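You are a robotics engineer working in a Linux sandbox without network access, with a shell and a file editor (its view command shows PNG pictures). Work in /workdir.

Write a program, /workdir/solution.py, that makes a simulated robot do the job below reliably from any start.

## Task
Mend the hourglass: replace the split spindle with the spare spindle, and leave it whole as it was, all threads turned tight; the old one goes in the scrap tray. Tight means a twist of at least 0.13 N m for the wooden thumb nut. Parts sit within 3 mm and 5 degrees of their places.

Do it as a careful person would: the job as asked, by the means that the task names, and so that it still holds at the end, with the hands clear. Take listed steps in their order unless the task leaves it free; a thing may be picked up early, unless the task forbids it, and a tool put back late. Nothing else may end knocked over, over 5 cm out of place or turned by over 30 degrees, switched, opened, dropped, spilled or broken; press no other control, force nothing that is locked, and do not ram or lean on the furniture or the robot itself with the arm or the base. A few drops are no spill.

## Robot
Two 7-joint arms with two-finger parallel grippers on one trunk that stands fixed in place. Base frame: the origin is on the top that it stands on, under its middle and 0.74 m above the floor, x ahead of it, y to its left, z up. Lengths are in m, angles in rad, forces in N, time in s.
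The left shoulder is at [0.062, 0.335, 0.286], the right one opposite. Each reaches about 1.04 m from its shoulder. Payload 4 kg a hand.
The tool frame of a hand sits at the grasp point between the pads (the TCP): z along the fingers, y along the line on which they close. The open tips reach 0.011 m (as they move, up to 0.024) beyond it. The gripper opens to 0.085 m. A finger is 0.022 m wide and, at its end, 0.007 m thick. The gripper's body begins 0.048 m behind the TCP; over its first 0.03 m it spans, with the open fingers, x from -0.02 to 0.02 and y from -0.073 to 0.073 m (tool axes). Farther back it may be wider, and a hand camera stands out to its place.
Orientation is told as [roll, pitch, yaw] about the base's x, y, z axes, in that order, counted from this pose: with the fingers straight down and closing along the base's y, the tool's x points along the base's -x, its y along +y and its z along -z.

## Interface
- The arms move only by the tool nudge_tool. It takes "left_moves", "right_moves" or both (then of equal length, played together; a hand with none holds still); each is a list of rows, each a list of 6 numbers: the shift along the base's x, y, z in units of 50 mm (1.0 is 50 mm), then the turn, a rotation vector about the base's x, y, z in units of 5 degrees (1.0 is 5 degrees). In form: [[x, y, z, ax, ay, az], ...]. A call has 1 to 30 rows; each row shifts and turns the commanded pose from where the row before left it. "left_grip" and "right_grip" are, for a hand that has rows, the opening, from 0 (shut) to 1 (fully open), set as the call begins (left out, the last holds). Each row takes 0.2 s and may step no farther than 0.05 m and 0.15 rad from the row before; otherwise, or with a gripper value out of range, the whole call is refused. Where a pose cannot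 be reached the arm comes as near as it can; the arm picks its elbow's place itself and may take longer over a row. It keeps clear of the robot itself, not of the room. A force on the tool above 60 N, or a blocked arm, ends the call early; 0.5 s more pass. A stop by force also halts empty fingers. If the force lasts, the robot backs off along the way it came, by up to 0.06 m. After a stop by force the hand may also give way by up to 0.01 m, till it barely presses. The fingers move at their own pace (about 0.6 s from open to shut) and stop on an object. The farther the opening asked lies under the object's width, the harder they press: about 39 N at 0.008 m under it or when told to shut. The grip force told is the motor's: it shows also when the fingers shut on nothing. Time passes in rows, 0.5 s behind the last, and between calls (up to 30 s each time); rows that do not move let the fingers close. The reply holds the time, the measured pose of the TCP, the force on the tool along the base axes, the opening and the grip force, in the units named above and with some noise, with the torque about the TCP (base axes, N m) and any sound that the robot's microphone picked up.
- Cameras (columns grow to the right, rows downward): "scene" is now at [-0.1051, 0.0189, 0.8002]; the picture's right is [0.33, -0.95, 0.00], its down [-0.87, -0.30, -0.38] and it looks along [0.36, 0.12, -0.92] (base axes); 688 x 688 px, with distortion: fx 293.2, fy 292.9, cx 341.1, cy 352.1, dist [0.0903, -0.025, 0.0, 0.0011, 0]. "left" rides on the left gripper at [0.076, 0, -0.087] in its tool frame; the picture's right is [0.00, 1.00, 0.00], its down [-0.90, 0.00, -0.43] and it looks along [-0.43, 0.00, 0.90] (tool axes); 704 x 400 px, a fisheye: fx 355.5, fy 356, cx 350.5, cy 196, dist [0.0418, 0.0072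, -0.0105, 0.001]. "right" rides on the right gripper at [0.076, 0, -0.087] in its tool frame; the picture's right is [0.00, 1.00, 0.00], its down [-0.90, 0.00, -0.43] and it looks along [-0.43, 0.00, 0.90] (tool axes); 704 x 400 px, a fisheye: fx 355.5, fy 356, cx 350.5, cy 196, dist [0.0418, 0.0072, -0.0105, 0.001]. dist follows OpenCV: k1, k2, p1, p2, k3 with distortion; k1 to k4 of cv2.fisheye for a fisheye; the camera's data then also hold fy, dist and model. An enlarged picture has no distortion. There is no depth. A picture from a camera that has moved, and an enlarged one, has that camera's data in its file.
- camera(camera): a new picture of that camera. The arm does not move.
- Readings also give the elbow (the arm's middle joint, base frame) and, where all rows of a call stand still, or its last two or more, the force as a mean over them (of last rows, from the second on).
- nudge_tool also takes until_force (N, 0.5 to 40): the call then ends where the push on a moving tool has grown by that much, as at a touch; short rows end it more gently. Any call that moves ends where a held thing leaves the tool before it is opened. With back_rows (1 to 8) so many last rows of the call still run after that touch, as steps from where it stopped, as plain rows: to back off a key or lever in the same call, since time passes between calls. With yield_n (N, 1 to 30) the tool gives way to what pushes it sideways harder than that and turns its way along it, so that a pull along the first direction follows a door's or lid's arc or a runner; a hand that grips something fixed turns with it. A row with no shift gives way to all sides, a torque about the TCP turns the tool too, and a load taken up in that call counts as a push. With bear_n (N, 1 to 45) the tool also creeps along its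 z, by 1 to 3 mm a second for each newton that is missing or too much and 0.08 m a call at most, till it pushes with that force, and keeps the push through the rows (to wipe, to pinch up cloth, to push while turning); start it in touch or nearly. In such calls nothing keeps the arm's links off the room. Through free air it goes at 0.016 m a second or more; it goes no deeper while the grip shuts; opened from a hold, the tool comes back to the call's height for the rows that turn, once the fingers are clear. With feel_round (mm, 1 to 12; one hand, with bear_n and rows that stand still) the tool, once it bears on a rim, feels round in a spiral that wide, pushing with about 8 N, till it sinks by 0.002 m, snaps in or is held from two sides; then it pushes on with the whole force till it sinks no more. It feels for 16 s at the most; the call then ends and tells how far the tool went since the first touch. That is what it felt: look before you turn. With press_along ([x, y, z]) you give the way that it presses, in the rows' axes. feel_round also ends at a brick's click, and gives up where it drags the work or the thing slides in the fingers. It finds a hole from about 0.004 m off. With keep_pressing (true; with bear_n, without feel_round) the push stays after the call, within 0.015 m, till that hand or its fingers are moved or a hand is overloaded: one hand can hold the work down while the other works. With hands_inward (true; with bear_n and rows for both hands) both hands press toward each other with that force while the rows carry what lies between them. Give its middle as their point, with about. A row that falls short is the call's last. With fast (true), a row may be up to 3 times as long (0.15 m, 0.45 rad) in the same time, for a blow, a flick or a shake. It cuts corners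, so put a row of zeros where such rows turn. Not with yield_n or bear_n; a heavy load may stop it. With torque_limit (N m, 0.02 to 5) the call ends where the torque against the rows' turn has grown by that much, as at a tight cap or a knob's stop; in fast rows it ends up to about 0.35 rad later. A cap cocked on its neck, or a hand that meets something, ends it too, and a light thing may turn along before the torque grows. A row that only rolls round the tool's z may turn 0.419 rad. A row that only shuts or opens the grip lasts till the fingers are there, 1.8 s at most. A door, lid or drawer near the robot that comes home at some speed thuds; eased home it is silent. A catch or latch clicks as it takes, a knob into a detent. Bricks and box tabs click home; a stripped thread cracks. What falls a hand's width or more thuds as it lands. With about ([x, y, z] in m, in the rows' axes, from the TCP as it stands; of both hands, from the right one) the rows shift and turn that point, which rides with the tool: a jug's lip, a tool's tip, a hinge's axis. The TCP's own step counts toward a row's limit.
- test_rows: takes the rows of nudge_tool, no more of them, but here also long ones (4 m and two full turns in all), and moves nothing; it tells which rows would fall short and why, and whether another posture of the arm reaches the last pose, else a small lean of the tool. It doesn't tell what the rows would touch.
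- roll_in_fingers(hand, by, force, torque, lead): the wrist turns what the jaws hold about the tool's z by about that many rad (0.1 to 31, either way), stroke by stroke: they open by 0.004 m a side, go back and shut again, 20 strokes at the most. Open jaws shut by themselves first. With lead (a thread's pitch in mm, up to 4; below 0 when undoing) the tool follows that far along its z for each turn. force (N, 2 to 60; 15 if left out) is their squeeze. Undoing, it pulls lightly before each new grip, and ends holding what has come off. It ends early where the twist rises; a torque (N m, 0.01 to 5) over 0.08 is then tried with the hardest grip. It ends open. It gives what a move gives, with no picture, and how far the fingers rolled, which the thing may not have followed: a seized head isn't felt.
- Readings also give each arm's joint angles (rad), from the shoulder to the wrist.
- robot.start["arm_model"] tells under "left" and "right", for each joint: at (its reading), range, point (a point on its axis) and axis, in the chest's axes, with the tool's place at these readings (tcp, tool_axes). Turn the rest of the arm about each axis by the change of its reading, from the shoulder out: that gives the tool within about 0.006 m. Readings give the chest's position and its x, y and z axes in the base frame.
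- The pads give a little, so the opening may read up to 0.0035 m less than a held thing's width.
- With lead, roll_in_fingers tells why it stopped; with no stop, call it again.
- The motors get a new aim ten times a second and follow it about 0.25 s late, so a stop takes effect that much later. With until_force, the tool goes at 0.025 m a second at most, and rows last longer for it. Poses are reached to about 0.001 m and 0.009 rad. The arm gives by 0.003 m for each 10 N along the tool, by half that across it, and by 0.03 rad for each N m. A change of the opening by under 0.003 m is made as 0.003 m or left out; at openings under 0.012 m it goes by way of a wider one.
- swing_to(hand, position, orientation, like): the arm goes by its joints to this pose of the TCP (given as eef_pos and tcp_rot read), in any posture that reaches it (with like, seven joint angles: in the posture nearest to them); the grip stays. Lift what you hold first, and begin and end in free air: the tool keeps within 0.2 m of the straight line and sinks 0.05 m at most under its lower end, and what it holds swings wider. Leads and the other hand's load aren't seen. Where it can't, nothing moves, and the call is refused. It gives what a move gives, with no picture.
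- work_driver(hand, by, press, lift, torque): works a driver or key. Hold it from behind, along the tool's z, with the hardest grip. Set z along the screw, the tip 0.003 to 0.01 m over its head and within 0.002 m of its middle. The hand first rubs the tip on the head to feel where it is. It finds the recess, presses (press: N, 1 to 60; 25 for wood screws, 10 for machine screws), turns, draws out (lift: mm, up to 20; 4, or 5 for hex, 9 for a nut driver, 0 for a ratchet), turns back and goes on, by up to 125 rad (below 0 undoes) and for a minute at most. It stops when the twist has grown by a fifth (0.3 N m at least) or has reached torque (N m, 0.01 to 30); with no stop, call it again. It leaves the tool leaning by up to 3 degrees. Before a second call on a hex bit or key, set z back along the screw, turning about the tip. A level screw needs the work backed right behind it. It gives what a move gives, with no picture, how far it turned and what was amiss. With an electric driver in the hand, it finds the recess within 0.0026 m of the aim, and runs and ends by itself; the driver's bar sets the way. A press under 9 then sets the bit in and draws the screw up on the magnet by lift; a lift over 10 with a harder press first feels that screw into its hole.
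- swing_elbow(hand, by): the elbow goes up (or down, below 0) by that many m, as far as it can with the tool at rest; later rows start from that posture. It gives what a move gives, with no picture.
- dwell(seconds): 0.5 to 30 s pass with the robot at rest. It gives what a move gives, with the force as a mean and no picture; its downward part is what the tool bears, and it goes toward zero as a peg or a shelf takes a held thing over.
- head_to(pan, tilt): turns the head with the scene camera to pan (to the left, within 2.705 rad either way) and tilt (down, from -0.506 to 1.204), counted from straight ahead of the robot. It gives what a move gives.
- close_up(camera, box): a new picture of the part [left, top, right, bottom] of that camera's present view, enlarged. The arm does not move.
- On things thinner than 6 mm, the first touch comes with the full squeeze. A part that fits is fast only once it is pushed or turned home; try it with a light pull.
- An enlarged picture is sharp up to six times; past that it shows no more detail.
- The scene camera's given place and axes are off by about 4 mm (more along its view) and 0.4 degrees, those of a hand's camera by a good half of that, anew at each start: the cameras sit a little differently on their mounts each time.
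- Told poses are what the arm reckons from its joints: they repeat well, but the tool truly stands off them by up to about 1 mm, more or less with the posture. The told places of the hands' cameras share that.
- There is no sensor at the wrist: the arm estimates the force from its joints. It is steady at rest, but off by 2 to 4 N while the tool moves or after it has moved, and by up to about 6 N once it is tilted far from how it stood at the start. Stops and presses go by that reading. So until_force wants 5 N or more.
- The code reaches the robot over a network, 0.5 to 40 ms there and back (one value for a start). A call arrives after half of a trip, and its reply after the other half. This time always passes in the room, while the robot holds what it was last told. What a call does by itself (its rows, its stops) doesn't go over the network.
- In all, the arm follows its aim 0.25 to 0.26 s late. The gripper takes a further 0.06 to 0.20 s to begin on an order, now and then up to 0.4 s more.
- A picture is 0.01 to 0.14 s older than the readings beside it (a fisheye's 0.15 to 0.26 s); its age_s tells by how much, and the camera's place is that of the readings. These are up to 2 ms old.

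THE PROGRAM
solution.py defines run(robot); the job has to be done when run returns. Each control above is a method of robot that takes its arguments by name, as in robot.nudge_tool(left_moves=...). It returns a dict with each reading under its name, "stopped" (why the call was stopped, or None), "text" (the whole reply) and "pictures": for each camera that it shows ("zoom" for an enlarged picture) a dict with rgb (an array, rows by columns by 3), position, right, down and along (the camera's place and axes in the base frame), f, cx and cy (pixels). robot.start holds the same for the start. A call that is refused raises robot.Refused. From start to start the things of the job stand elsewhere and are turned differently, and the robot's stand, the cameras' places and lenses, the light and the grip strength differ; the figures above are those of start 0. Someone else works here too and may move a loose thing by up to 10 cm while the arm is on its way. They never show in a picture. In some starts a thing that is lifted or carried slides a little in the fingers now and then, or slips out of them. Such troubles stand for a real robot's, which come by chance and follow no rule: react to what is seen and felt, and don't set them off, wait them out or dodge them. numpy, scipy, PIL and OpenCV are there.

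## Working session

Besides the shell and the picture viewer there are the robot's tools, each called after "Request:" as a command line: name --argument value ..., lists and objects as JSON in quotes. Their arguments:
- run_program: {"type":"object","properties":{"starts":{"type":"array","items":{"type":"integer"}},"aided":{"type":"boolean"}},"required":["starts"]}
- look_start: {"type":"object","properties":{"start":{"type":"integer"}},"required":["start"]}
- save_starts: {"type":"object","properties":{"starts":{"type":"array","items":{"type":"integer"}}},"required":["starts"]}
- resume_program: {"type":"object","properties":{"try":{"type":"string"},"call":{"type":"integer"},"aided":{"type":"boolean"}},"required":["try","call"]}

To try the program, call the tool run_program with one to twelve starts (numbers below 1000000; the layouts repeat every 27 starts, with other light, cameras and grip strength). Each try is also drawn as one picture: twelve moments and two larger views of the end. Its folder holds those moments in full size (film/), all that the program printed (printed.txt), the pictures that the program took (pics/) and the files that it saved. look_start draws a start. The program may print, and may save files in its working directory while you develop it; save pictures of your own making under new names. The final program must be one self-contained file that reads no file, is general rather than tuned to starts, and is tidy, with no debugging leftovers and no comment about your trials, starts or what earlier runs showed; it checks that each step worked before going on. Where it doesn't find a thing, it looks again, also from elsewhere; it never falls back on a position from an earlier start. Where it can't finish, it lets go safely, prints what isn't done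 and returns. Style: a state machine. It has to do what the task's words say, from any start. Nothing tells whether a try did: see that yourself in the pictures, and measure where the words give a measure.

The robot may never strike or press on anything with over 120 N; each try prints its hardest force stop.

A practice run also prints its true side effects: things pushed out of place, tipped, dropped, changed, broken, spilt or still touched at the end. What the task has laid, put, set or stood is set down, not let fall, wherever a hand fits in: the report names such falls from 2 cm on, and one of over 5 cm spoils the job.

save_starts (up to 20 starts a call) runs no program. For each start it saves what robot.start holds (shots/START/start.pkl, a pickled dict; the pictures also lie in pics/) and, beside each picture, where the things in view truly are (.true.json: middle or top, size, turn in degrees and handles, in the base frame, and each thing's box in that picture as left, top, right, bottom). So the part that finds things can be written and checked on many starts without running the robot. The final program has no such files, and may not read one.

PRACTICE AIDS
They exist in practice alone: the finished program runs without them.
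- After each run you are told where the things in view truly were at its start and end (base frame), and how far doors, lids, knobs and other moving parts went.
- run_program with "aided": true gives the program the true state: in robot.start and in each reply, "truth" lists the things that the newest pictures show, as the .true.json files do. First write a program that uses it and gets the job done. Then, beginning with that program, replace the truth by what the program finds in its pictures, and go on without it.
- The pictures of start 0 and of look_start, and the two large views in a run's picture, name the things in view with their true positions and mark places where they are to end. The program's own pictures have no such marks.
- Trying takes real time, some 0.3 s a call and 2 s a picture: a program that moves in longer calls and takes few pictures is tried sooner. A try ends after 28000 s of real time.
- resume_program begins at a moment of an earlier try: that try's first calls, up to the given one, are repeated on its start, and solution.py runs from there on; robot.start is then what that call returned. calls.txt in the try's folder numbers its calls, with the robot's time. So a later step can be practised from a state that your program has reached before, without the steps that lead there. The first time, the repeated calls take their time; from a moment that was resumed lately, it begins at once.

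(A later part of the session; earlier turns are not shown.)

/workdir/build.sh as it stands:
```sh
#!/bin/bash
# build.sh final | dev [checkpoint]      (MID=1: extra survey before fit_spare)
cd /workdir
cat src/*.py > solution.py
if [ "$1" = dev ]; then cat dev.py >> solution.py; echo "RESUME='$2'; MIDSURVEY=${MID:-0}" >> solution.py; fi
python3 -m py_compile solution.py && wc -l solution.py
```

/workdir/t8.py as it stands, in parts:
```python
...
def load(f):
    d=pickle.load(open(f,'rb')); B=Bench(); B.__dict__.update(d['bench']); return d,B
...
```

View /workdir/pics/a.png

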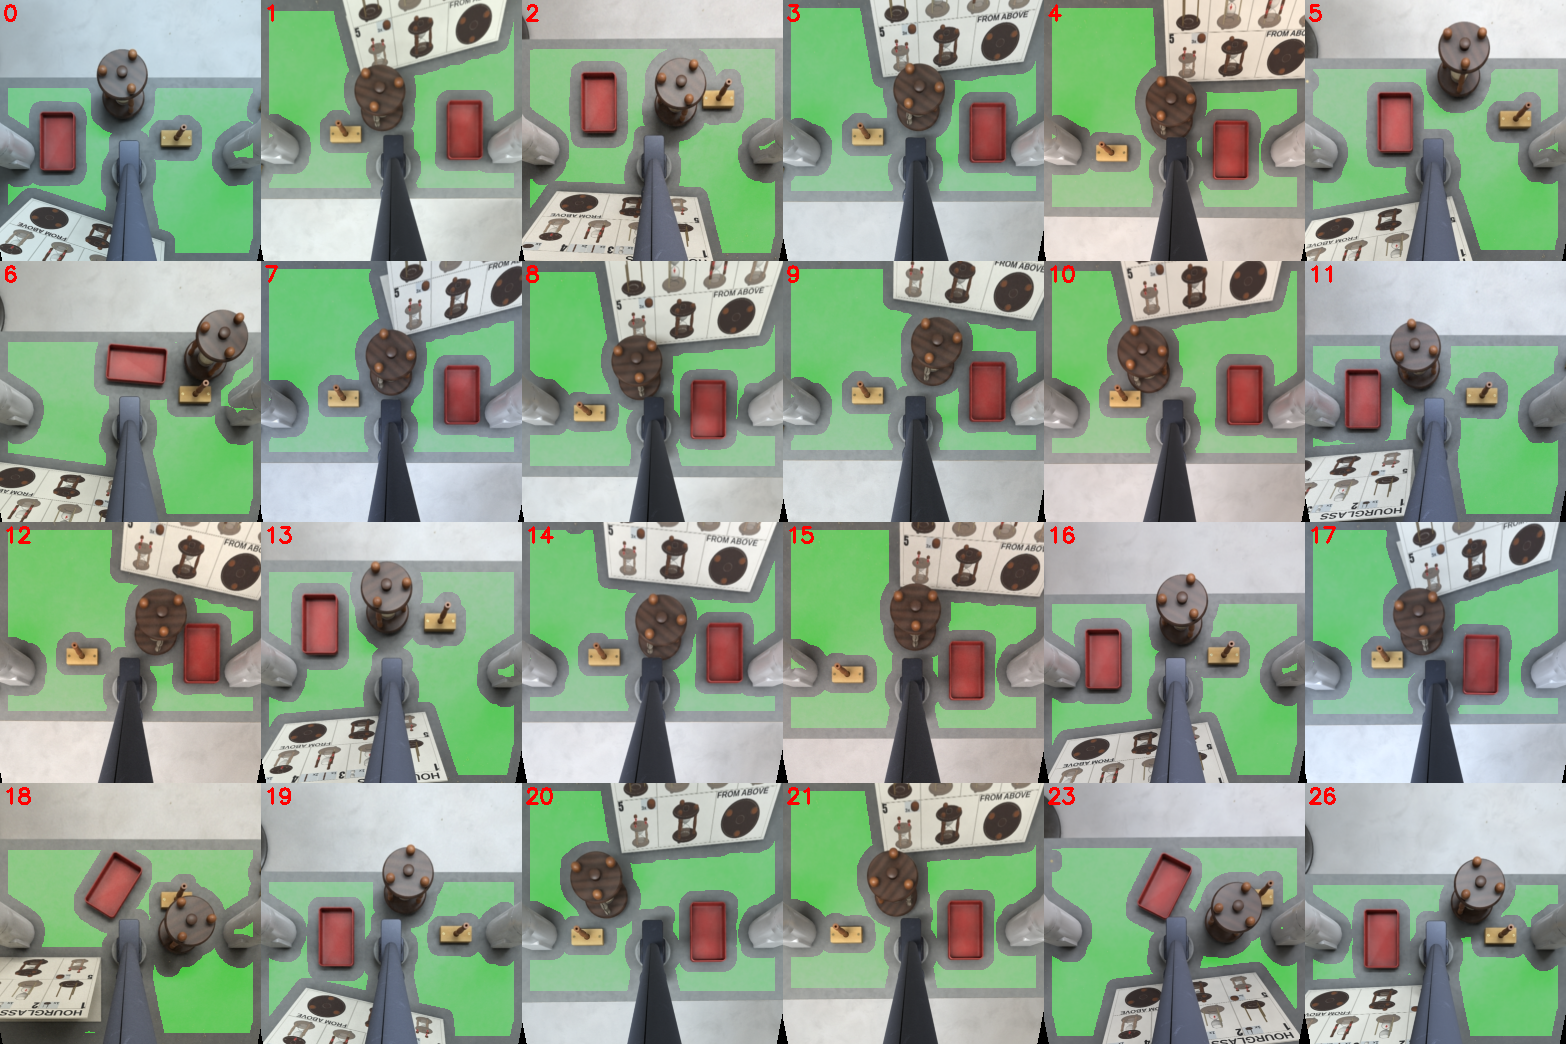

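```bash
cd /workdir; export OMP_NUM_THREADS=1; ./build.sh dev; (python3 mock.py 3 | tail -2) & (python3 mock.py 18 | tail -2); wait; MID=1 ./build.sh dev; cat lg.sh nuts.py
```

```text
1821 solution.py
end t1207 w15 n446
3 [Hl m0.4 spin40 01] [Hl m0.8 spin0 01] [Hl m0.4 spin120 2] [Hl m0.8 spin0 2] liftl-0.035 liftr0.001 pulll0.074 pull:- fetc:- fetcr0.020 capp:- cappr0.020 [Hl m0.8 spin0 02] [Hl m0.4 spin120 1] [Hl m0.8 spin0 1] 15s
end t1244 w17 n502
18 [Hr m1.4 spin0 02] [Hr m0.8 spin120 1] [Hr m1.2 spin0 1] liftl-0.200 liftr-0.002 pulll0.076 pullr0.076 fetcl0.020 fetc:- capp:- cappr0.020 [Hr m1.2 spin0 12] [Hr m1.0 spin-120 0] [Hr m1.4 spin0 0] 17s
1821 solution.py
#!/bin/bash
# lg.sh run_dir first last [width]
awk -v a=$2 -v b=$3 '{ if ($1 ~ /^[0-9]+$/) n=$1; if (n>=a && n<=b) print }' runs/$1/log.txt | grep -v " close  " | sed -E 's/ nudge / /; s/J3 -?0\.[0-3] //; s/  +/ /g; s/, /,/g; s/sand glass1\([^)]*\) ?//; s/STOP stopped in row ([0-9]+) \([a-z ]+\): the (force|torque)[^|]*/STOP\1 \2 /; s/ t[0-9]+ / /; s/scrap tray1\([^)]*\) ?//; s/until_force/uf/; s/torque_limit/tl/; s/ \| $//; s/r\[-?0\.[0-3],-?0\.[0-3],/r[/' | cut -c1-${4:-200}
import sys,re
# per call: tool yaw,z, grip, nut nearest the tool (z, yaw rel. base), base
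run,a,b=sys.argv[1],int(sys.argv[2]),int(sys.argv[3]); st={}
for l in open(f'runs/{run}/log.txt'):
    m=re.match(r'(\d+) t\d+ (\w+)',l)
    if not m: continue
    n=int(m.group(1)); ch=False
    for nm,x,y,z,yaw,t in re.findall(r'(\w+)\((-?\d+),(-?\d+),(-?\d+) y(-?\d+) t(\w+)\)',l): st[nm]=(int(x),int(y),int(z),int(yaw),t)
    p=re.search(r' n(\d+) \[(.*?)\] r\[(.*?)\] F\[(.*?)\] Tz(\S+) g(\S+)',l)
    if a<=n<=b and p:
        P=eval(p.group(2)); g=float(p.group(6).split('/')[0])
        if g>26 and len(sys.argv)<5: continue
        nut=min((v for k,v in st.items() if k.startswith('nut')),key=lambda v:(v[0]-P[0])**2+(v[1]-P[1])**2)
        s=re.search(r'STOP stopped in row (\d+)',l)
        print(n,'xyz',*P,'r%.0f'%eval(p.group(3))[2],'Fz',eval(p.group(4))[2],'Tz',p.group(5),'g',p.group(6),'S'+s.group(1) if s else '','| nut',*nut[:3],'rel',(nut[3]-st['base1'][3]+180)%360-180,'t'+nut[4],'| base',*st['base1'][:2],st['base1'][3],'t'+st['base1'][4],'top',st['top1'][2],re.findall(r"\['.*'\]",l)or'')
```

Request:
run_program --starts '[57,60,72,74,77,80,76,78,79,54,58,66]' --aided true

```text
start 57: the program ran to its end; ended at 225 s after 138 calls; force stops 0; side effects: none; picture: runs/016_start57/film.png
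truly, at the start (base frame, m): hourglass base middle [0.177, -0.008, 0.086], turned -122.0 degrees; sand glass middle [0.177, -0.008, 0.087], turned -122.0 degrees; cherry spindle middle [0.175, -0.055, 0.087], turned -122.0 degrees; cherry spindle middle [0.218, 0.014, 0.087], turned -122.0 degrees; spare spindle middle [0.098, 0.14, 0.068], turned -90.0 degrees; hourglass top middle [0.177, -0.008, 0.162], turned -122.0 degrees; wooden thumb nut middle [0.175, -0.055, 0.173], turned -122.0 degrees; wooden thumb nut middle [0.218, 0.014, 0.173], turned -122.0 degrees; wooden thumb nut middle [0.137, 0.017, 0.173], turned -122.0 degrees; split spindle middle [0.137, 0.017, 0.087], turned -122.0 degrees; scrap tray top [0.108, -0.21, 0.004], turned 0.0 degrees; hourglass leaflet middle [0.397, -0.102, 0.133], turned -84.0 degrees
truly, at the end (base frame, m): hourglass base middle [0.177, -0.008, 0.086], turned -122.0 degrees; sand glass middle [0.177, -0.008, 0.087], turned -122.0 degrees; cherry spindle middle [0.175, -0.055, 0.087], turned -122.0 degrees; cherry spindle middle [0.218, 0.014, 0.087], turned -122.0 degrees; spare spindle middle [0.098, 0.14, 0.068], turned -90.0 degrees; hourglass top middle [0.177, -0.008, 0.162], turned -122.0 degrees; wooden thumb nut middle [0.175, -0.055, 0.173], turned -122.0 degrees; wooden thumb nut middle [0.218, 0.014, 0.173], turned -122.0 degrees; wooden thumb nut middle [0.137, 0.017, 0.173], turned -122.0 degrees; split spindle middle [0.137, 0.017, 0.087], turned -122.0 degrees; scrap tray top [0.108, -0.21, 0.004], turned 0.0 degrees
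Could not measure the hourglass: the hourglass is not where it was.
Could not measure the hourglass: the hourglass is not where it was.
Could not measure the hourglass: the hourglass is not where it was.
Could not measure the hourglass: the hourglass is not where it was.
Could not measure the hourglass: the hourglass is not where it was.
Could not measure the hourglass: the hourglass is not where it was.
Could not measure the hourglass: the hourglass is not where it was.
Could not measure the hourglass: the hourglass is not where it was.
Could not measure the hourglass: the hourglass is not where it was.
Could not measure the hourglass: the hourglass is not where it was.
Could not measure the hourglass: the hourglass is not where it was.
Not done: measure the hourglass; take a nut off; take a nut off; take a nut off; take the top off; take the split spindle off; lay the split spindle in the tray; fit the spare spindle; put the top back; put a nut back and tighten it; put a nut back and tighten it; put a nut back and tighten it; turn the hourglass back to how it stood; check the hourglass.
end t225 w163 n138

start 60: the program ran to its end; ended at 195 s after 123 calls; force stops 0; side effects: none; picture: runs/016_start60/film.png
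truly, at the start (base frame, m): hourglass base middle [0.205, -0.22, 0.086], turned 45.0 degrees; sand glass middle [0.205, -0.22, 0.087], turned 45.0 degrees; cherry spindle middle [0.217, -0.175, 0.087], turned 45.0 degrees; cherry spindle middle [0.16, -0.232, 0.087], turned 45.0 degrees; spare spindle middle [0.102, -0.19, 0.068], turned 90.0 degrees; hourglass top middle [0.205, -0.22, 0.162], turned 45.0 degrees; wooden thumb nut middle [0.217, -0.175, 0.173], turned 45.0 degrees; wooden thumb nut middle [0.16, -0.232, 0.173], turned 45.0 degrees; wooden thumb nut middle [0.238, -0.253, 0.173], turned 45.0 degrees; split spindle middle [0.238, -0.253, 0.087], turned 45.0 degrees; scrap tray top [0.187, -0.02, 0.004], turned -95.0 degrees; pale segment middle [0.207, -0.46, 0.011], turned 172.0 degrees; red segment middle [0.207, -0.53, 0.011], turned 175.0 degrees; pale segment middle [0.207, -0.6, 0.011], turned -157.0 degrees; pale segment middle [0.137, -0.46, 0.011], turned 173.0 degrees; dark segment middle [0.137, -0.53, 0.011], turned 171.0 degrees
truly, at the end (base frame, m): hourglass base middle [0.205, -0.22, 0.086], turned 45.0 degrees; sand glass middle [0.205, -0.22, 0.087], turned 45.0 degrees; cherry spindle middle [0.217, -0.175, 0.087], turned 45.0 degrees; cherry spindle middle [0.16, -0.232, 0.087], turned 45.0 degrees; spare spindle middle [0.102, -0.19, 0.068], turned 90.0 degrees; hourglass top middle [0.205, -0.22, 0.162], turned 45.0 degrees; wooden thumb nut middle [0.217, -0.175, 0.173], turned 45.0 degrees; wooden thumb nut middle [0.16, -0.232, 0.173], turned 45.0 degrees; wooden thumb nut middle [0.238, -0.253, 0.173], turned 45.0 degrees; split spindle middle [0.238, -0.253, 0.087], turned 45.0 degrees; scrap tray top [0.187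, -0.02, 0.004], turned -95.0 degrees
Could not measure the hourglass: the hourglass is not where it was.
Could not measure the hourglass: the hourglass is not where it was.
Could not measure the hourglass: the hourglass is not where it was.
Could not measure the hourglass: the hourglass is not where it was.
Could not measure the hourglass: the hourglass is not where it was.
Could not measure the hourglass: the hourglass is not where it was.
Could not measure the hourglass: the hourglass is not where it was.
Could not measure the hourglass: the hourglass is not where it was.
Could not measure the hourglass: the hourglass is not where it was.
Could not measure the hourglass: the hourglass is not where it was.
Could not measure the hourglass: the hourglass is not where it was.
Not done: measure the hourglass; take a nut off; take a nut off; take a nut off; take the top off; take the split spindle off; lay the split spindle in the tray; fit the spare spindle; put the top back; put a nut back and tighten it; put a nut back and tighten it; put a nut back and tighten it; turn the hourglass back to how it stood; check the hourglass.
end t195 w144 n123

start 72: the program ran to its end; ended at 210 s after 123 calls; force stops 0; side effects: none; picture: runs/016_start72/film.png
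truly, at the start (base frame, m): hourglass base middle [0.056, -0.148, 0.086], turned 121.0 degrees; sand glass middle [0.056, -0.148, 0.087], turned 121.0 degrees; cherry spindle middle [0.015, -0.126, 0.087], turned 121.0 degrees; cherry spindle middle [0.057, -0.195, 0.087], turned 121.0 degrees; spare spindle middle [0.152, -0.14, 0.068], turned 90.0 degrees; hourglass top middle [0.056, -0.148, 0.162], turned 121.0 degrees; wooden thumb nut middle [0.015, -0.126, 0.173], turned 121.0 degrees; wooden thumb nut middle [0.057, -0.195, 0.173], turned 121.0 degrees; wooden thumb nut middle [0.096, -0.124, 0.173], turned 121.0 degrees; split spindle middle [0.096, -0.124, 0.087], turned 121.0 degrees; scrap tray top [0.194, 0.045, 0.004], turned 148.0 degrees; pale segment middle [0.257, -0.41, 0.011], turned 172.0 degrees; red segment middle [0.257, -0.48, 0.011], turned 175.0 degrees; pale segment middle [0.257, -0.55, 0.011], turned -157.0 degrees; pale segment middle [0.187, -0.41, 0.011], turned 173.0 degrees; dark segment middle [0.187, -0.48, 0.011], turned 171.0 degrees
truly, at the end (base frame, m): hourglass base middle [0.056, -0.148, 0.086], turned 121.0 degrees; sand glass middle [0.056, -0.148, 0.087], turned 121.0 degrees; cherry spindle middle [0.015, -0.126, 0.087], turned 121.0 degrees; cherry spindle middle [0.057, -0.195, 0.087], turned 121.0 degrees; spare spindle middle [0.152, -0.14, 0.068], turned 90.0 degrees; hourglass top middle [0.056, -0.148, 0.162], turned 121.0 degrees; wooden thumb nut middle [0.015, -0.126, 0.173], turned 121.0 degrees; wooden thumb nut middle [0.057, -0.195, 0.173], turned 121.0 degrees; wooden thumb nut middle [0.096, -0.124, 0.173], turned 121.0 degrees; split spindle middle [0.096, -0.124, 0.087], turned 121.0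 degrees; scrap tray top [0.194, 0.045, 0.004], turned 148.0 degrees; pale segment middle [0.257, -0.41, 0.011], turned 172.0 degrees
Could not measure the hourglass: the hourglass is not where it was.
Could not measure the hourglass: the hourglass is not where it was.
Could not measure the hourglass: the hourglass is not where it was.
Could not measure the hourglass: the hourglass is not where it was.
Could not measure the hourglass: the hourglass is not where it was.
Could not measure the hourglass: the hourglass is not where it was.
Could not measure the hourglass: the hourglass is not where it was.
Could not measure the hourglass: the hourglass is not where it was.
Could not measure the hourglass: the hourglass is not where it was.
Could not measure the hourglass: the hourglass is not where it was.
Could not measure the hourglass: the hourglass is not where it was.
Not done: measure the hourglass; take a nut off; take a nut off; take a nut off; take the top off; take the split spindle off; lay the split spindle in the tray; fit the spare spindle; put the top back; put a nut back and tighten it; put a nut back and tighten it; put a nut back and tighten it; turn the hourglass back to how it stood; check the hourglass.
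end t210 w156 n123

start 74: the program ran to its end; ended at 183 s after 123 calls; force stops 0; side effects: none; picture: runs/016_start74/film.png
truly, at the start (base frame, m): hourglass base middle [0.163, 0.134, 0.086], turned -83.0 degrees; sand glass middle [0.163, 0.134, 0.087], turned -83.0 degrees; cherry spindle middle [0.192, 0.096, 0.087], turned -83.0 degrees; cherry spindle middle [0.181, 0.177, 0.087], turned -83.0 degrees; spare spindle middle [0.048, 0.19, 0.068], turned -90.0 degrees; hourglass top middle [0.163, 0.134, 0.162], turned -83.0 degrees; wooden thumb nut middle [0.192, 0.096, 0.173], turned -83.0 degrees; wooden thumb nut middle [0.181, 0.177, 0.173], turned -83.0 degrees; wooden thumb nut middle [0.117, 0.128, 0.173], turned -83.0 degrees; split spindle middle [0.117, 0.128, 0.087], turned -83.0 degrees; scrap tray top [0.058, -0.16, 0.004], turned 0.0 degrees; hourglass leaflet middle [0.411, -0.112, 0.133], turned -85.0 degrees
truly, at the end (base frame, m): hourglass base middle [0.163, 0.134, 0.086], turned -83.0 degrees; sand glass middle [0.163, 0.134, 0.087], turned -83.0 degrees; cherry spindle middle [0.192, 0.096, 0.087], turned -83.0 degrees; cherry spindle middle [0.181, 0.177, 0.087], turned -83.0 degrees; spare spindle middle [0.048, 0.19, 0.068], turned -90.0 degrees; hourglass top middle [0.163, 0.134, 0.162], turned -83.0 degrees; wooden thumb nut middle [0.192, 0.096, 0.173], turned -83.0 degrees; wooden thumb nut middle [0.181, 0.177, 0.173], turned -83.0 degrees; wooden thumb nut middle [0.117, 0.128, 0.173], turned -83.0 degrees; split spindle middle [0.117, 0.128, 0.087], turned -83.0 degrees; scrap tray top [0.058, -0.16, 0.004], turned 0.0 degrees
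Could not measure the hourglass: the hourglass is not where it was.
Could not measure the hourglass: the hourglass is not where it was.
Could not measure the hourglass: the hourglass is not where it was.
Could not measure the hourglass: the hourglass is not where it was.
Could not measure the hourglass: the hourglass is not where it was.
Could not measure the hourglass: the hourglass is not where it was.
Could not measure the hourglass: the hourglass is not where it was.
Could not measure the hourglass: the hourglass is not where it was.
Could not measure the hourglass: the hourglass is not where it was.
Could not measure the hourglass: the hourglass is not where it was.
Could not measure the hourglass: the hourglass is not where it was.
Not done: measure the hourglass; take a nut off; take a nut off; take a nut off; take the top off; take the split spindle off; lay the split spindle in the tray; fit the spare spindle; put the top back; put a nut back and tighten it; put a nut back and tighten it; put a nut back and tighten it; turn the hourglass back to how it stood; check the hourglass.
end t183 w139 n123

start 77: the program ran to its end; ended at 205 s after 123 calls; force stops 0; side effects: none; picture: runs/016_start77/film.png
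truly, at the start (base frame, m): hourglass base middle [0.082, -0.147, 0.086], turned 67.0 degrees; sand glass middle [0.082, -0.147, 0.087], turned 67.0 degrees; cherry spindle middle [0.076, -0.1, 0.087], turned 67.0 degrees; cherry spindle middle [0.044, -0.175, 0.087], turned 67.0 degrees; spare spindle middle [0.152, -0.24, 0.068], turned 90.0 degrees; hourglass top middle [0.082, -0.147, 0.162], turned 67.0 degrees; wooden thumb nut middle [0.076, -0.1, 0.173], turned 67.0 degrees; wooden thumb nut middle [0.044, -0.175, 0.173], turned 67.0 degrees; wooden thumb nut middle [0.125, -0.165, 0.173], turned 67.0 degrees; split spindle middle [0.125, -0.165, 0.087], turned 67.0 degrees; scrap tray top [0.185, 0.033, 0.004], turned 153.0 degrees; pale segment middle [0.257, -0.51, 0.011], turned 172.0 degrees; red segment middle [0.257, -0.58, 0.011], turned 175.0 degrees; pale segment middle [0.257, -0.65, 0.011], turned -157.0 degrees
truly, at the end (base frame, m): hourglass base middle [0.082, -0.147, 0.086], turned 67.0 degrees; sand glass middle [0.082, -0.147, 0.087], turned 67.0 degrees; cherry spindle middle [0.076, -0.1, 0.087], turned 67.0 degrees; cherry spindle middle [0.044, -0.175, 0.087], turned 67.0 degrees; spare spindle middle [0.152, -0.24, 0.068], turned 90.0 degrees; hourglass top middle [0.082, -0.147, 0.162], turned 67.0 degrees; wooden thumb nut middle [0.076, -0.1, 0.173], turned 67.0 degrees; wooden thumb nut middle [0.044, -0.175, 0.173], turned 67.0 degrees; wooden thumb nut middle [0.125, -0.165, 0.173], turned 67.0 degrees; split spindle middle [0.125, -0.165, 0.087], turned 67.0 degrees; scrap tray top [0.185, 0.033, 0.004], turned 153.0 degrees
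Could not measure the hourglass: the hourglass is not where it was.
Could not measure the hourglass: the hourglass is not where it was.
Could not measure the hourglass: the hourglass is not where it was.
Could not measure the hourglass: the hourglass is not where it was.
Could not measure the hourglass: the hourglass is not where it was.
Could not measure the hourglass: the hourglass is not where it was.
Could not measure the hourglass: the hourglass is not where it was.
Could not measure the hourglass: the hourglass is not where it was.
Could not measure the hourglass: the hourglass is not where it was.
Could not measure the hourglass: the hourglass is not where it was.
Could not measure the hourglass: the hourglass is not where it was.
Not done: measure the hourglass; take a nut off; take a nut off; take a nut off; take the top off; take the split spindle off; lay the split spindle in the tray; fit the spare spindle; put the top back; put a nut back and tighten it; put a nut back and tighten it; put a nut back and tighten it; turn the hourglass back to how it stood; check the hourglass.
end t204 w158 n123

start 80: the program ran to its end; ended at 200 s after 123 calls; force stops 0; side effects: none; picture: runs/016_start80/film.png
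truly, at the start (base frame, m): hourglass base middle [0.15, -0.106, 0.086], turned 101.0 degrees; sand glass middle [0.15, -0.106, 0.087], turned 101.0 degrees; cherry spindle middle [0.119, -0.07, 0.087], turned 101.0 degrees; cherry spindle middle [0.135, -0.15, 0.087], turned 101.0 degrees; spare spindle middle [0.052, -0.19, 0.068], turned 90.0 degrees; hourglass top middle [0.15, -0.106, 0.162], turned 101.0 degrees; wooden thumb nut middle [0.119, -0.07, 0.173], turned 101.0 degrees; wooden thumb nut middle [0.135, -0.15, 0.173], turned 101.0 degrees; wooden thumb nut middle [0.196, -0.097, 0.173], turned 101.0 degrees; split spindle middle [0.196, -0.097, 0.087], turned 101.0 degrees; scrap tray top [0.042, 0.16, 0.004], turned 180.0 degrees
truly, at the end (base frame, m): hourglass base middle [0.15, -0.106, 0.086], turned 101.0 degrees; sand glass middle [0.15, -0.106, 0.087], turned 101.0 degrees; cherry spindle middle [0.119, -0.07, 0.087], turned 101.0 degrees; cherry spindle middle [0.135, -0.15, 0.087], turned 101.0 degrees; spare spindle middle [0.052, -0.19, 0.068], turned 90.0 degrees; hourglass top middle [0.15, -0.106, 0.162], turned 101.0 degrees; wooden thumb nut middle [0.119, -0.07, 0.173], turned 101.0 degrees; wooden thumb nut middle [0.135, -0.15, 0.173], turned 101.0 degrees; wooden thumb nut middle [0.196, -0.097, 0.173], turned 101.0 degrees; split spindle middle [0.196, -0.097, 0.087], turned 101.0 degrees; scrap tray top [0.042, 0.16, 0.004], turned 180.0 degrees
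Could not measure the hourglass: the hourglass is not where it was.
Could not measure the hourglass: the hourglass is not where it was.
Could not measure the hourglass: the hourglass is not where it was.
Could not measure the hourglass: the hourglass is not where it was.
Could not measure the hourglass: the hourglass is not where it was.
Could not measure the hourglass: the hourglass is not where it was.
Could not measure the hourglass: the hourglass is not where it was.
Could not measure the hourglass: the hourglass is not where it was.
Could not measure the hourglass: the hourglass is not where it was.
Could not measure the hourglass: the hourglass is not where it was.
Could not measure the hourglass: the hourglass is not where it was.
Not done: measure the hourglass; take a nut off; take a nut off; take a nut off; take the top off; take the split spindle off; lay the split spindle in the tray; fit the spare spindle; put the top back; put a nut back and tighten it; put a nut back and tighten it; put a nut back and tighten it; turn the hourglass back to how it stood; check the hourglass.
end t200 w147 n123

start 76: the program ran to its end; ended at 175 s after 123 calls; force stops 0; side effects: none; picture: runs/016_start76/film.png
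truly, at the start (base frame, m): hourglass base middle [0.233, -0.032, 0.086], turned 99.0 degrees; sand glass middle [0.233, -0.032, 0.087], turned 99.0 degrees; cherry spindle middle [0.203, 0.004, 0.087], turned 99.0 degrees; cherry spindle middle [0.216, -0.076, 0.087], turned 99.0 degrees; spare spindle middle [0.152, -0.19, 0.068], turned 90.0 degrees; hourglass top middle [0.233, -0.032, 0.162], turned 99.0 degrees; wooden thumb nut middle [0.203, 0.004, 0.173], turned 99.0 degrees; wooden thumb nut middle [0.216, -0.076, 0.173], turned 99.0 degrees; wooden thumb nut middle [0.279, -0.024, 0.173], turned 99.0 degrees; scrap tray top [0.142, 0.16, 0.004], turned 180.0 degrees
truly, at the end (base frame, m): hourglass base middle [0.233, -0.032, 0.086], turned 99.0 degrees; sand glass middle [0.233, -0.032, 0.087], turned 99.0 degrees; cherry spindle middle [0.203, 0.004, 0.087], turned 99.0 degrees; cherry spindle middle [0.216, -0.076, 0.087], turned 99.0 degrees; spare spindle middle [0.152, -0.19, 0.068], turned 90.0 degrees; hourglass top middle [0.233, -0.032, 0.162], turned 99.0 degrees; wooden thumb nut middle [0.203, 0.004, 0.173], turned 99.0 degrees; wooden thumb nut middle [0.216, -0.076, 0.173], turned 99.0 degrees; wooden thumb nut middle [0.279, -0.024, 0.173], turned 99.0 degrees; split spindle middle [0.279, -0.024, 0.087], turned 99.0 degrees; scrap tray top [0.142, 0.16, 0.004], turned 180.0 degrees; pale segment middle [0.257, -0.46, 0.011], turned 172.0 degrees
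Could not measure the hourglass: the hourglass is not where it was.
Could not measure the hourglass: the hourglass is not where it was.
Could not measure the hourglass: the hourglass is not where it was.
Could not measure the hourglass: the hourglass is not where it was.
Could not measure the hourglass: the hourglass is not where it was.
Could not measure the hourglass: the hourglass is not where it was.
Could not measure the hourglass: the hourglass is not where it was.
Could not measure the hourglass: the hourglass is not where it was.
Could not measure the hourglass: the hourglass is not where it was.
Could not measure the hourglass: the hourglass is not where it was.
Could not measure the hourglass: the hourglass is not where it was.
Not done: measure the hourglass; take a nut off; take a nut off; take a nut off; take the top off; take the split spindle off; lay the split spindle in the tray; fit the spare spindle; put the top back; put a nut back and tighten it; put a nut back and tighten it; put a nut back and tighten it; turn the hourglass back to how it stood; check the hourglass.
end t175 w136 n123

start 78: the program ran to its end; ended at 195 s after 123 calls; force stops 0; side effects: none; picture: runs/016_start78/film.png
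truly, at the start (base frame, m): hourglass base middle [0.137, -0.049, 0.086], turned -92.0 degrees; sand glass middle [0.137, -0.049, 0.087], turned -92.0 degrees; cherry spindle middle [0.16, -0.09, 0.087], turned -92.0 degrees; cherry spindle middle [0.162, -0.008, 0.087], turned -92.0 degrees; spare spindle middle [0.098, 0.14, 0.068], turned -90.0 degrees; hourglass top middle [0.137, -0.049, 0.162], turned -92.0 degrees; wooden thumb nut middle [0.16, -0.09, 0.173], turned -92.0 degrees; wooden thumb nut middle [0.162, -0.008, 0.173], turned -92.0 degrees; wooden thumb nut middle [0.09, -0.047, 0.173], turned -92.0 degrees; split spindle middle [0.09, -0.047, 0.087], turned -92.0 degrees; scrap tray top [0.108, -0.21, 0.004], turned 0.0 degrees; hourglass leaflet middle [0.446, -0.113, 0.133], turned -102.0 degrees
truly, at the end (base frame, m): hourglass base middle [0.137, -0.049, 0.086], turned -92.0 degrees; sand glass middle [0.137, -0.049, 0.087], turned -92.0 degrees; cherry spindle middle [0.16, -0.09, 0.087], turned -92.0 degrees; cherry spindle middle [0.162, -0.008, 0.087], turned -92.0 degrees; spare spindle middle [0.098, 0.14, 0.068], turned -90.0 degrees; hourglass top middle [0.137, -0.049, 0.162], turned -92.0 degrees; wooden thumb nut middle [0.16, -0.09, 0.173], turned -92.0 degrees; wooden thumb nut middle [0.162, -0.008, 0.173], turned -92.0 degrees; wooden thumb nut middle [0.09, -0.047, 0.173], turned -92.0 degrees; split spindle middle [0.09, -0.047, 0.087], turned -92.0 degrees; scrap tray top [0.108, -0.21, 0.004], turned 0.0 degrees
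Could not measure the hourglass: the hourglass is not where it was.
Could not measure the hourglass: the hourglass is not where it was.
Could not measure the hourglass: the hourglass is not where it was.
Could not measure the hourglass: the hourglass is not where it was.
Could not measure the hourglass: the hourglass is not where it was.
Could not measure the hourglass: the hourglass is not where it was.
Could not measure the hourglass: the hourglass is not where it was.
Could not measure the hourglass: the hourglass is not where it was.
Could not measure the hourglass: the hourglass is not where it was.
Could not measure the hourglass: the hourglass is not where it was.
Could not measure the hourglass: the hourglass is not where it was.
Not done: measure the hourglass; take a nut off; take a nut off; take a nut off; take the top off; take the split spindle off; lay the split spindle in the tray; fit the spare spindle; put the top back; put a nut back and tighten it; put a nut back and tighten it; put a nut back and tighten it; turn the hourglass back to how it stood; check the hourglass.
end t195 w145 n123

start 79: the program ran to its end; ended at 183 s after 124 calls; force stops 0; side effects: none; picture: runs/016_start79/film.png
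truly, at the start (base frame, m): hourglass base middle [0.16, -0.024, 0.086], turned -123.0 degrees; sand glass middle [0.16, -0.024, 0.087], turned -123.0 degrees; cherry spindle middle [0.157, -0.071, 0.087], turned -123.0 degrees; cherry spindle middle [0.202, -0.002, 0.087], turned -123.0 degrees; spare spindle middle [0.098, 0.14, 0.068], turned -90.0 degrees; hourglass top middle [0.16, -0.024, 0.162], turned -123.0 degrees; wooden thumb nut middle [0.157, -0.071, 0.173], turned -123.0 degrees; wooden thumb nut middle [0.202, -0.002, 0.173], turned -123.0 degrees; wooden thumb nut middle [0.12, 0.002, 0.173], turned -123.0 degrees; split spindle middle [0.12, 0.002, 0.087], turned -123.0 degrees; scrap tray top [0.108, -0.21, 0.004], turned 0.0 degrees; hourglass leaflet middle [0.471, -0.152, 0.133], turned -84.0 degrees
truly, at the end (base frame, m): hourglass base middle [0.16, -0.024, 0.086], turned -123.0 degrees; sand glass middle [0.16, -0.024, 0.087], turned -123.0 degrees; cherry spindle middle [0.157, -0.071, 0.087], turned -123.0 degrees; cherry spindle middle [0.202, -0.002, 0.087], turned -123.0 degrees; spare spindle middle [0.098, 0.14, 0.068], turned -90.0 degrees; hourglass top middle [0.16, -0.024, 0.162], turned -123.0 degrees; wooden thumb nut middle [0.157, -0.071, 0.173], turned -123.0 degrees; wooden thumb nut middle [0.202, -0.002, 0.173], turned -123.0 degrees; wooden thumb nut middle [0.12, 0.002, 0.173], turned -123.0 degrees; split spindle middle [0.12, 0.002, 0.087], turned -123.0 degrees; scrap tray top [0.108, -0.21, 0.004], turned 0.0 degrees
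Could not measure the hourglass: the hourglass is not where it was.
Could not measure the hourglass: the hourglass is not where it was.
Could not measure the hourglass: the hourglass is not where it was.
Could not measure the hourglass: the hourglass is not where it was.
Could not measure the hourglass: the hourglass is not where it was.
Could not measure the hourglass: the hourglass is not where it was.
Could not measure the hourglass: the hourglass is not where it was.
Could not measure the hourglass: the hourglass is not where it was.
Could not measure the hourglass: the hourglass is not where it was.
Could not measure the hourglass: the hourglass is not where it was.
Could not measure the hourglass: the hourglass is not where it was.
Not done: measure the hourglass; take a nut off; take a nut off; take a nut off; take the top off; take the split spindle off; lay the split spindle in the tray; fit the spare spindle; put the top back; put a nut back and tighten it; put a nut back and tighten it; put a nut back and tighten it; turn the hourglass back to how it stood; check the hourglass.
end t183 w137 n124

start 54: the program ran to its end; ended at 172 s after 123 calls; force stops 0; side effects: none; picture: runs/016_start54/film.png
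truly, at the start (base frame, m): hourglass base middle [0.222, 0.016, 0.086], turned 58.0 degrees; sand glass middle [0.222, 0.016, 0.087], turned 58.0 degrees; cherry spindle middle [0.224, 0.063, 0.087], turned 58.0 degrees; cherry spindle middle [0.18, -0.006, 0.087], turned 58.0 degrees; spare spindle middle [0.102, -0.14, 0.068], turned 90.0 degrees; hourglass top middle [0.222, 0.016, 0.162], turned 58.0 degrees; wooden thumb nut middle [0.224, 0.063, 0.173], turned 58.0 degrees; wooden thumb nut middle [0.18, -0.006, 0.173], turned 58.0 degrees; wooden thumb nut middle [0.262, -0.009, 0.173], turned 58.0 degrees; split spindle middle [0.262, -0.009, 0.087], turned 58.0 degrees; scrap tray top [0.092, 0.21, 0.004], turned 180.0 degrees
truly, at the end (base frame, m): hourglass base middle [0.222, 0.016, 0.086], turned 58.0 degrees; sand glass middle [0.222, 0.016, 0.087], turned 58.0 degrees; cherry spindle middle [0.224, 0.063, 0.087], turned 58.0 degrees; cherry spindle middle [0.18, -0.006, 0.087], turned 58.0 degrees; spare spindle middle [0.102, -0.14, 0.068], turned 90.0 degrees; hourglass top middle [0.222, 0.016, 0.162], turned 58.0 degrees; wooden thumb nut middle [0.224, 0.063, 0.173], turned 58.0 degrees; wooden thumb nut middle [0.18, -0.006, 0.173], turned 58.0 degrees; wooden thumb nut middle [0.262, -0.009, 0.173], turned 58.0 degrees; split spindle middle [0.262, -0.009, 0.087], turned 58.0 degrees; scrap tray top [0.092, 0.21, 0.004], turned 180.0 degrees
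Could not measure the hourglass: the hourglass is not where it was.
Could not measure the hourglass: the hourglass is not where it was.
Could not measure the hourglass: the hourglass is not where it was.
Could not measure the hourglass: the hourglass is not where it was.
Could not measure the hourglass: the hourglass is not where it was.
Could not measure the hourglass: the hourglass is not where it was.
Could not measure the hourglass: the hourglass is not where it was.
Could not measure the hourglass: the hourglass is not where it was.
Could not measure the hourglass: the hourglass is not where it was.
Could not measure the hourglass: the hourglass is not where it was.
Could not measure the hourglass: the hourglass is not where it was.
Not done: measure the hourglass; take a nut off; take a nut off; take a nut off; take the top off; take the split spindle off; lay the split spindle in the tray; fit the spare spindle; put the top back; put a nut back and tighten it; put a nut back and tighten it; put a nut back and tighten it; turn the hourglass back to how it stood; check the hourglass.
end t172 w126 n123

start 58: the program ran to its end; ended at 180 s after 123 calls; force stops 0; side effects: none; picture: runs/016_start58/film.png
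truly, at the start (base frame, m): hourglass base middle [0.148, 0.014, 0.086], turned -120.0 degrees; sand glass middle [0.148, 0.014, 0.087], turned -120.0 degrees; cherry spindle middle [0.148, -0.033, 0.087], turned -120.0 degrees; cherry spindle middle [0.188, 0.038, 0.087], turned -120.0 degrees; spare spindle middle [0.048, 0.19, 0.068], turned -90.0 degrees; hourglass top middle [0.148, 0.014, 0.162], turned -120.0 degrees; wooden thumb nut middle [0.148, -0.033, 0.173], turned -120.0 degrees; wooden thumb nut middle [0.188, 0.038, 0.173], turned -120.0 degrees; wooden thumb nut middle [0.107, 0.037, 0.173], turned -120.0 degrees; split spindle middle [0.107, 0.037, 0.087], turned -120.0 degrees; scrap tray top [0.058, -0.16, 0.004], turned 0.0 degrees; hourglass leaflet middle [0.368, -0.178, 0.133], turned -88.0 degrees
truly, at the end (base frame, m): hourglass base middle [0.148, 0.014, 0.086], turned -120.0 degrees; sand glass middle [0.148, 0.014, 0.087], turned -120.0 degrees; cherry spindle middle [0.148, -0.033, 0.087], turned -120.0 degrees; cherry spindle middle [0.188, 0.038, 0.087], turned -120.0 degrees; spare spindle middle [0.048, 0.19, 0.068], turned -90.0 degrees; hourglass top middle [0.148, 0.014, 0.162], turned -120.0 degrees; wooden thumb nut middle [0.148, -0.033, 0.173], turned -120.0 degrees; wooden thumb nut middle [0.188, 0.038, 0.173], turned -120.0 degrees; wooden thumb nut middle [0.107, 0.037, 0.173], turned -120.0 degrees; split spindle middle [0.107, 0.037, 0.087], turned -120.0 degrees; scrap tray top [0.058, -0.16, 0.004], turned 0.0 degrees; hourglass leaflet middle [0.368, -0.178, 0.133], turned -88.0 degrees
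Could not measure the hourglass: the hourglass is not where it was.
Could not measure the hourglass: the hourglass is not where it was.
Could not measure the hourglass: the hourglass is not where it was.
Could not measure the hourglass: the hourglass is not where it was.
Could not measure the hourglass: the hourglass is not where it was.
Could not measure the hourglass: the hourglass is not where it was.
Could not measure the hourglass: the hourglass is not where it was.
Could not measure the hourglass: the hourglass is not where it was.
Could not measure the hourglass: the hourglass is not where it was.
Could not measure the hourglass: the hourglass is not where it was.
Could not measure the hourglass: the hourglass is not where it was.
Not done: measure the hourglass; take a nut off; take a nut off; take a nut off; take the top off; take the split spindle off; lay the split spindle in the tray; fit the spare spindle; put the top back; put a nut back and tighten it; put a nut back and tighten it; put a nut back and tighten it; turn the hourglass back to how it stood; check the hourglass.
end t180 w134 n123

start 66: the program ran to its end; ended at 193 s after 123 calls; force stops 0; side effects: none; picture: runs/016_start66/film.png
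truly, at the start (base frame, m): hourglass base middle [0.165, -0.075, 0.086], turned -84.0 degrees; sand glass middle [0.165, -0.075, 0.087], turned -84.0 degrees; cherry spindle middle [0.193, -0.113, 0.087], turned -84.0 degrees; cherry spindle middle [0.185, -0.032, 0.087], turned -84.0 degrees; spare spindle middle [0.098, 0.14, 0.068], turned -90.0 degrees; hourglass top middle [0.165, -0.075, 0.162], turned -84.0 degrees; wooden thumb nut middle [0.193, -0.113, 0.173], turned -84.0 degrees; wooden thumb nut middle [0.185, -0.032, 0.173], turned -84.0 degrees; wooden thumb nut middle [0.119, -0.08, 0.173], turned -84.0 degrees; split spindle middle [0.119, -0.08, 0.087], turned -84.0 degrees; scrap tray top [0.108, -0.21, 0.004], turned 0.0 degrees; hourglass leaflet middle [0.41, -0.196, 0.133], turned -102.0 degrees
truly, at the end (base frame, m): hourglass base middle [0.165, -0.075, 0.086], turned -84.0 degrees; sand glass middle [0.165, -0.075, 0.087], turned -84.0 degrees; cherry spindle middle [0.193, -0.113, 0.087], turned -84.0 degrees; cherry spindle middle [0.185, -0.032, 0.087], turned -84.0 degrees; spare spindle middle [0.098, 0.14, 0.068], turned -90.0 degrees; hourglass top middle [0.165, -0.075, 0.162], turned -84.0 degrees; wooden thumb nut middle [0.193, -0.113, 0.173], turned -84.0 degrees; wooden thumb nut middle [0.185, -0.032, 0.173], turned -84.0 degrees; wooden thumb nut middle [0.119, -0.08, 0.173], turned -84.0 degrees; split spindle middle [0.119, -0.08, 0.087], turned -84.0 degrees; scrap tray top [0.108, -0.21, 0.004], turned 0.0 degrees; hourglass leaflet middle [0.41, -0.196, 0.133], turned -102.0 degrees
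Could not measure the hourglass: the hourglass is not where it was.
Could not measure the hourglass: the hourglass is not where it was.
Could not measure the hourglass: the hourglass is not where it was.
Could not measure the hourglass: the hourglass is not where it was.
Could not measure the hourglass: the hourglass is not where it was.
Could not measure the hourglass: the hourglass is not where it was.
Could not measure the hourglass: the hourglass is not where it was.
Could not measure the hourglass: the hourglass is not where it was.
Could not measure the hourglass: the hourglass is not where it was.
Could not measure the hourglass: the hourglass is not where it was.
Could not measure the hourglass: the hourglass is not where it was.
Not done: measure the hourglass; take a nut off; take a nut off; take a nut off; take the top off; take the split spindle off; lay the split spindle in the tray; fit the spare spindle; put the top back; put a nut back and tighten it; put a nut back and tighten it; put a nut back and tighten it; turn the hourglass back to how it stood; check the hourglass.
end t193 w145 n123
```

```bash
cd /workdir; head -24 runs/016_start54/log.txt | cut -c1-220; cat sh.py; ls runs/016_start54/*.pkl | head -4; python3 - <<'E'
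import pickle,cv2,numpy as np,glob
ims=[]
for r in (54,57):
  for f in sorted(glob.glob(f'/workdir/runs/016_start{r}/shot*.pkl'))[:2]:
    d=pickle.load(open(f,'rb')); im=cv2.imdecode(d['pic']['png'],1)[...,::-1]; print(f,im.shape,d['tag'],d['glass'],d['pic']['f'],d['pic']['cx'],d['pic']['cy']); ims.append(cv2.resize(im,(400,400)))
cv2.imwrite('/workdir/pics/a.png',np.hstack(ims))
E
```

```text
== survey 0 t0
1 t3 swing l n0 [330.1, 400.6, 449.9] r[0.0, 0.3, 91.2] F[0.5, -0.1, 0.1] Tz0.52 g85.1/0 J3 0.1   | base1(222,16,86 y58 t0) sand glass1(222,16,87 y58 t0) cherry1(224,63,87 y58 t0) cherry2(180,-6,87 y58 t0) spare1(102,-14
2 t6 swing r n0 [329.9, -399.9, 450.0] r[-0.2, 0.1, -91.3] F[-0.2, -0.7, 1.7] Tz0.1 g85.1/0 J3 0.0   | 
3 t7 head_   | 
4 t7 camer   | 
5 t7 close   | 
    ~ find_hourglass 0.56 [212.0, 12.0, -558.5]
    ~ find_tray 0.99 [85.0, 202.0, 0.0]
    ~ find_spare 0.67 [94.0, -142.0]
== calibrate 5 t7
6 t12 swing l n0 [211.5, 11.5, 349.3] r[0.1, 0.0, 0.8] F[1.0, 0.3, 0.9] Tz0.26 g85.1/0 J3 -0.1   | scrap tray2(92,210,15 y180 t0)
7 t13 nudge l n6 [211.7, 12.3, 284.8] r[0.1, 0.0, 0.9] F[-0.4, 0.0, 0.8] Tz0.37 g85.1/0 J3 -0.0   | 
8 t14 nudge l n1 [211.8, 12.3, 285.1] r[0.0, 0.0, 0.9] F[-0.4, -0.1, 0.8] Tz0.38 g85.1/0 J3 -0.0   | 
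9 t14 close   | 
    ~ find_hourglass 0.0 [212.0, 27.0, -1570.8]
!! calibrate the hourglass is not where it was
== recover 9 t14
10 t15 nudge l n1 [211.8, 12.3, 285.1] r[0.0, 0.0, 0.9] F[-0.4, 0.1, 1.0] Tz0.38 g85.1/0 J3 -0.0   | 
11 t16 nudge l n4 [211.8, 12.3, 350.6] r[0.0, 0.0, 0.9] F[-0.5, 1.0, 0.0] Tz0.25 g85.1/0 J3 -0.1   | 
12 t17 nudge r n1 [330.3, -399.9, 450.0] r[-0.2, 0.1, -91.2] F[-0.5, -1.2, 1.1] Tz0.05 g85.1/0 J3 0.0   | 
== survey 12 t17
13 t21 swing l n0 [329.8, 400.2, 450.3] r[-0.1, -0.1, 91.3] F[0.8, -0.4, -0.4] Tz0.45 g85.1/0 J3 0.0   | 
14 t22 head_   | 
15 t22 camer   | 
import pickle,glob,re,numpy as np,cv2
from ld import save
def shots(tag=None,runs='014*'):
    out=[]
    for f in sorted(glob.glob(f'runs/{runs}/shot*.pkl')):
        s=pickle.load(open(f,'rb'))
        if tag is None or s['tag'] in tag.split(','):
            s['pic']['rgb']=cv2.imdecode(s['pic']['png'],1); s['run']=f.split('/')[1]; s['id']=s['run'].replace('_start','/')+':%d'%s['n']; out.append(s)
    return out
def label(im,t):
    im=np.ascontiguousarray(im).copy(); k=im.shape[1]/500; cv2.putText(im,t,(4,int(22*k)),0,.7*k,(0,0,255),max(1,int(2*k))); return im
def T(s,name): return [t for t in s['truth'] if t['name']==name]
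runs/016_start54/ck009_RECOVER.pkl
runs/016_start54/ck020_RECOVER.pkl
runs/016_start54/ck031_RECOVER.pkl
runs/016_start54/ck042_RECOVER.pkl
/workdir/runs/016_start54/shot005.pkl (688, 688, 3) survey None 627.2 345.6 251.4
/workdir/runs/016_start54/shot009.pkl (704, 704, 3) calibrate_camera [ 0.212       0.012      -0.55850536] 524.7 354.1 354.1
/workdir/runs/016_start57/shot005.pkl (688, 688, 3) survey None 626.5 345.8 251.3
/workdir/runs/016_start57/shot009.pkl (704, 704, 3) calibrate_camera [ 0.18       -0.014       0.48869219] 526.3 353.0 354.0
```

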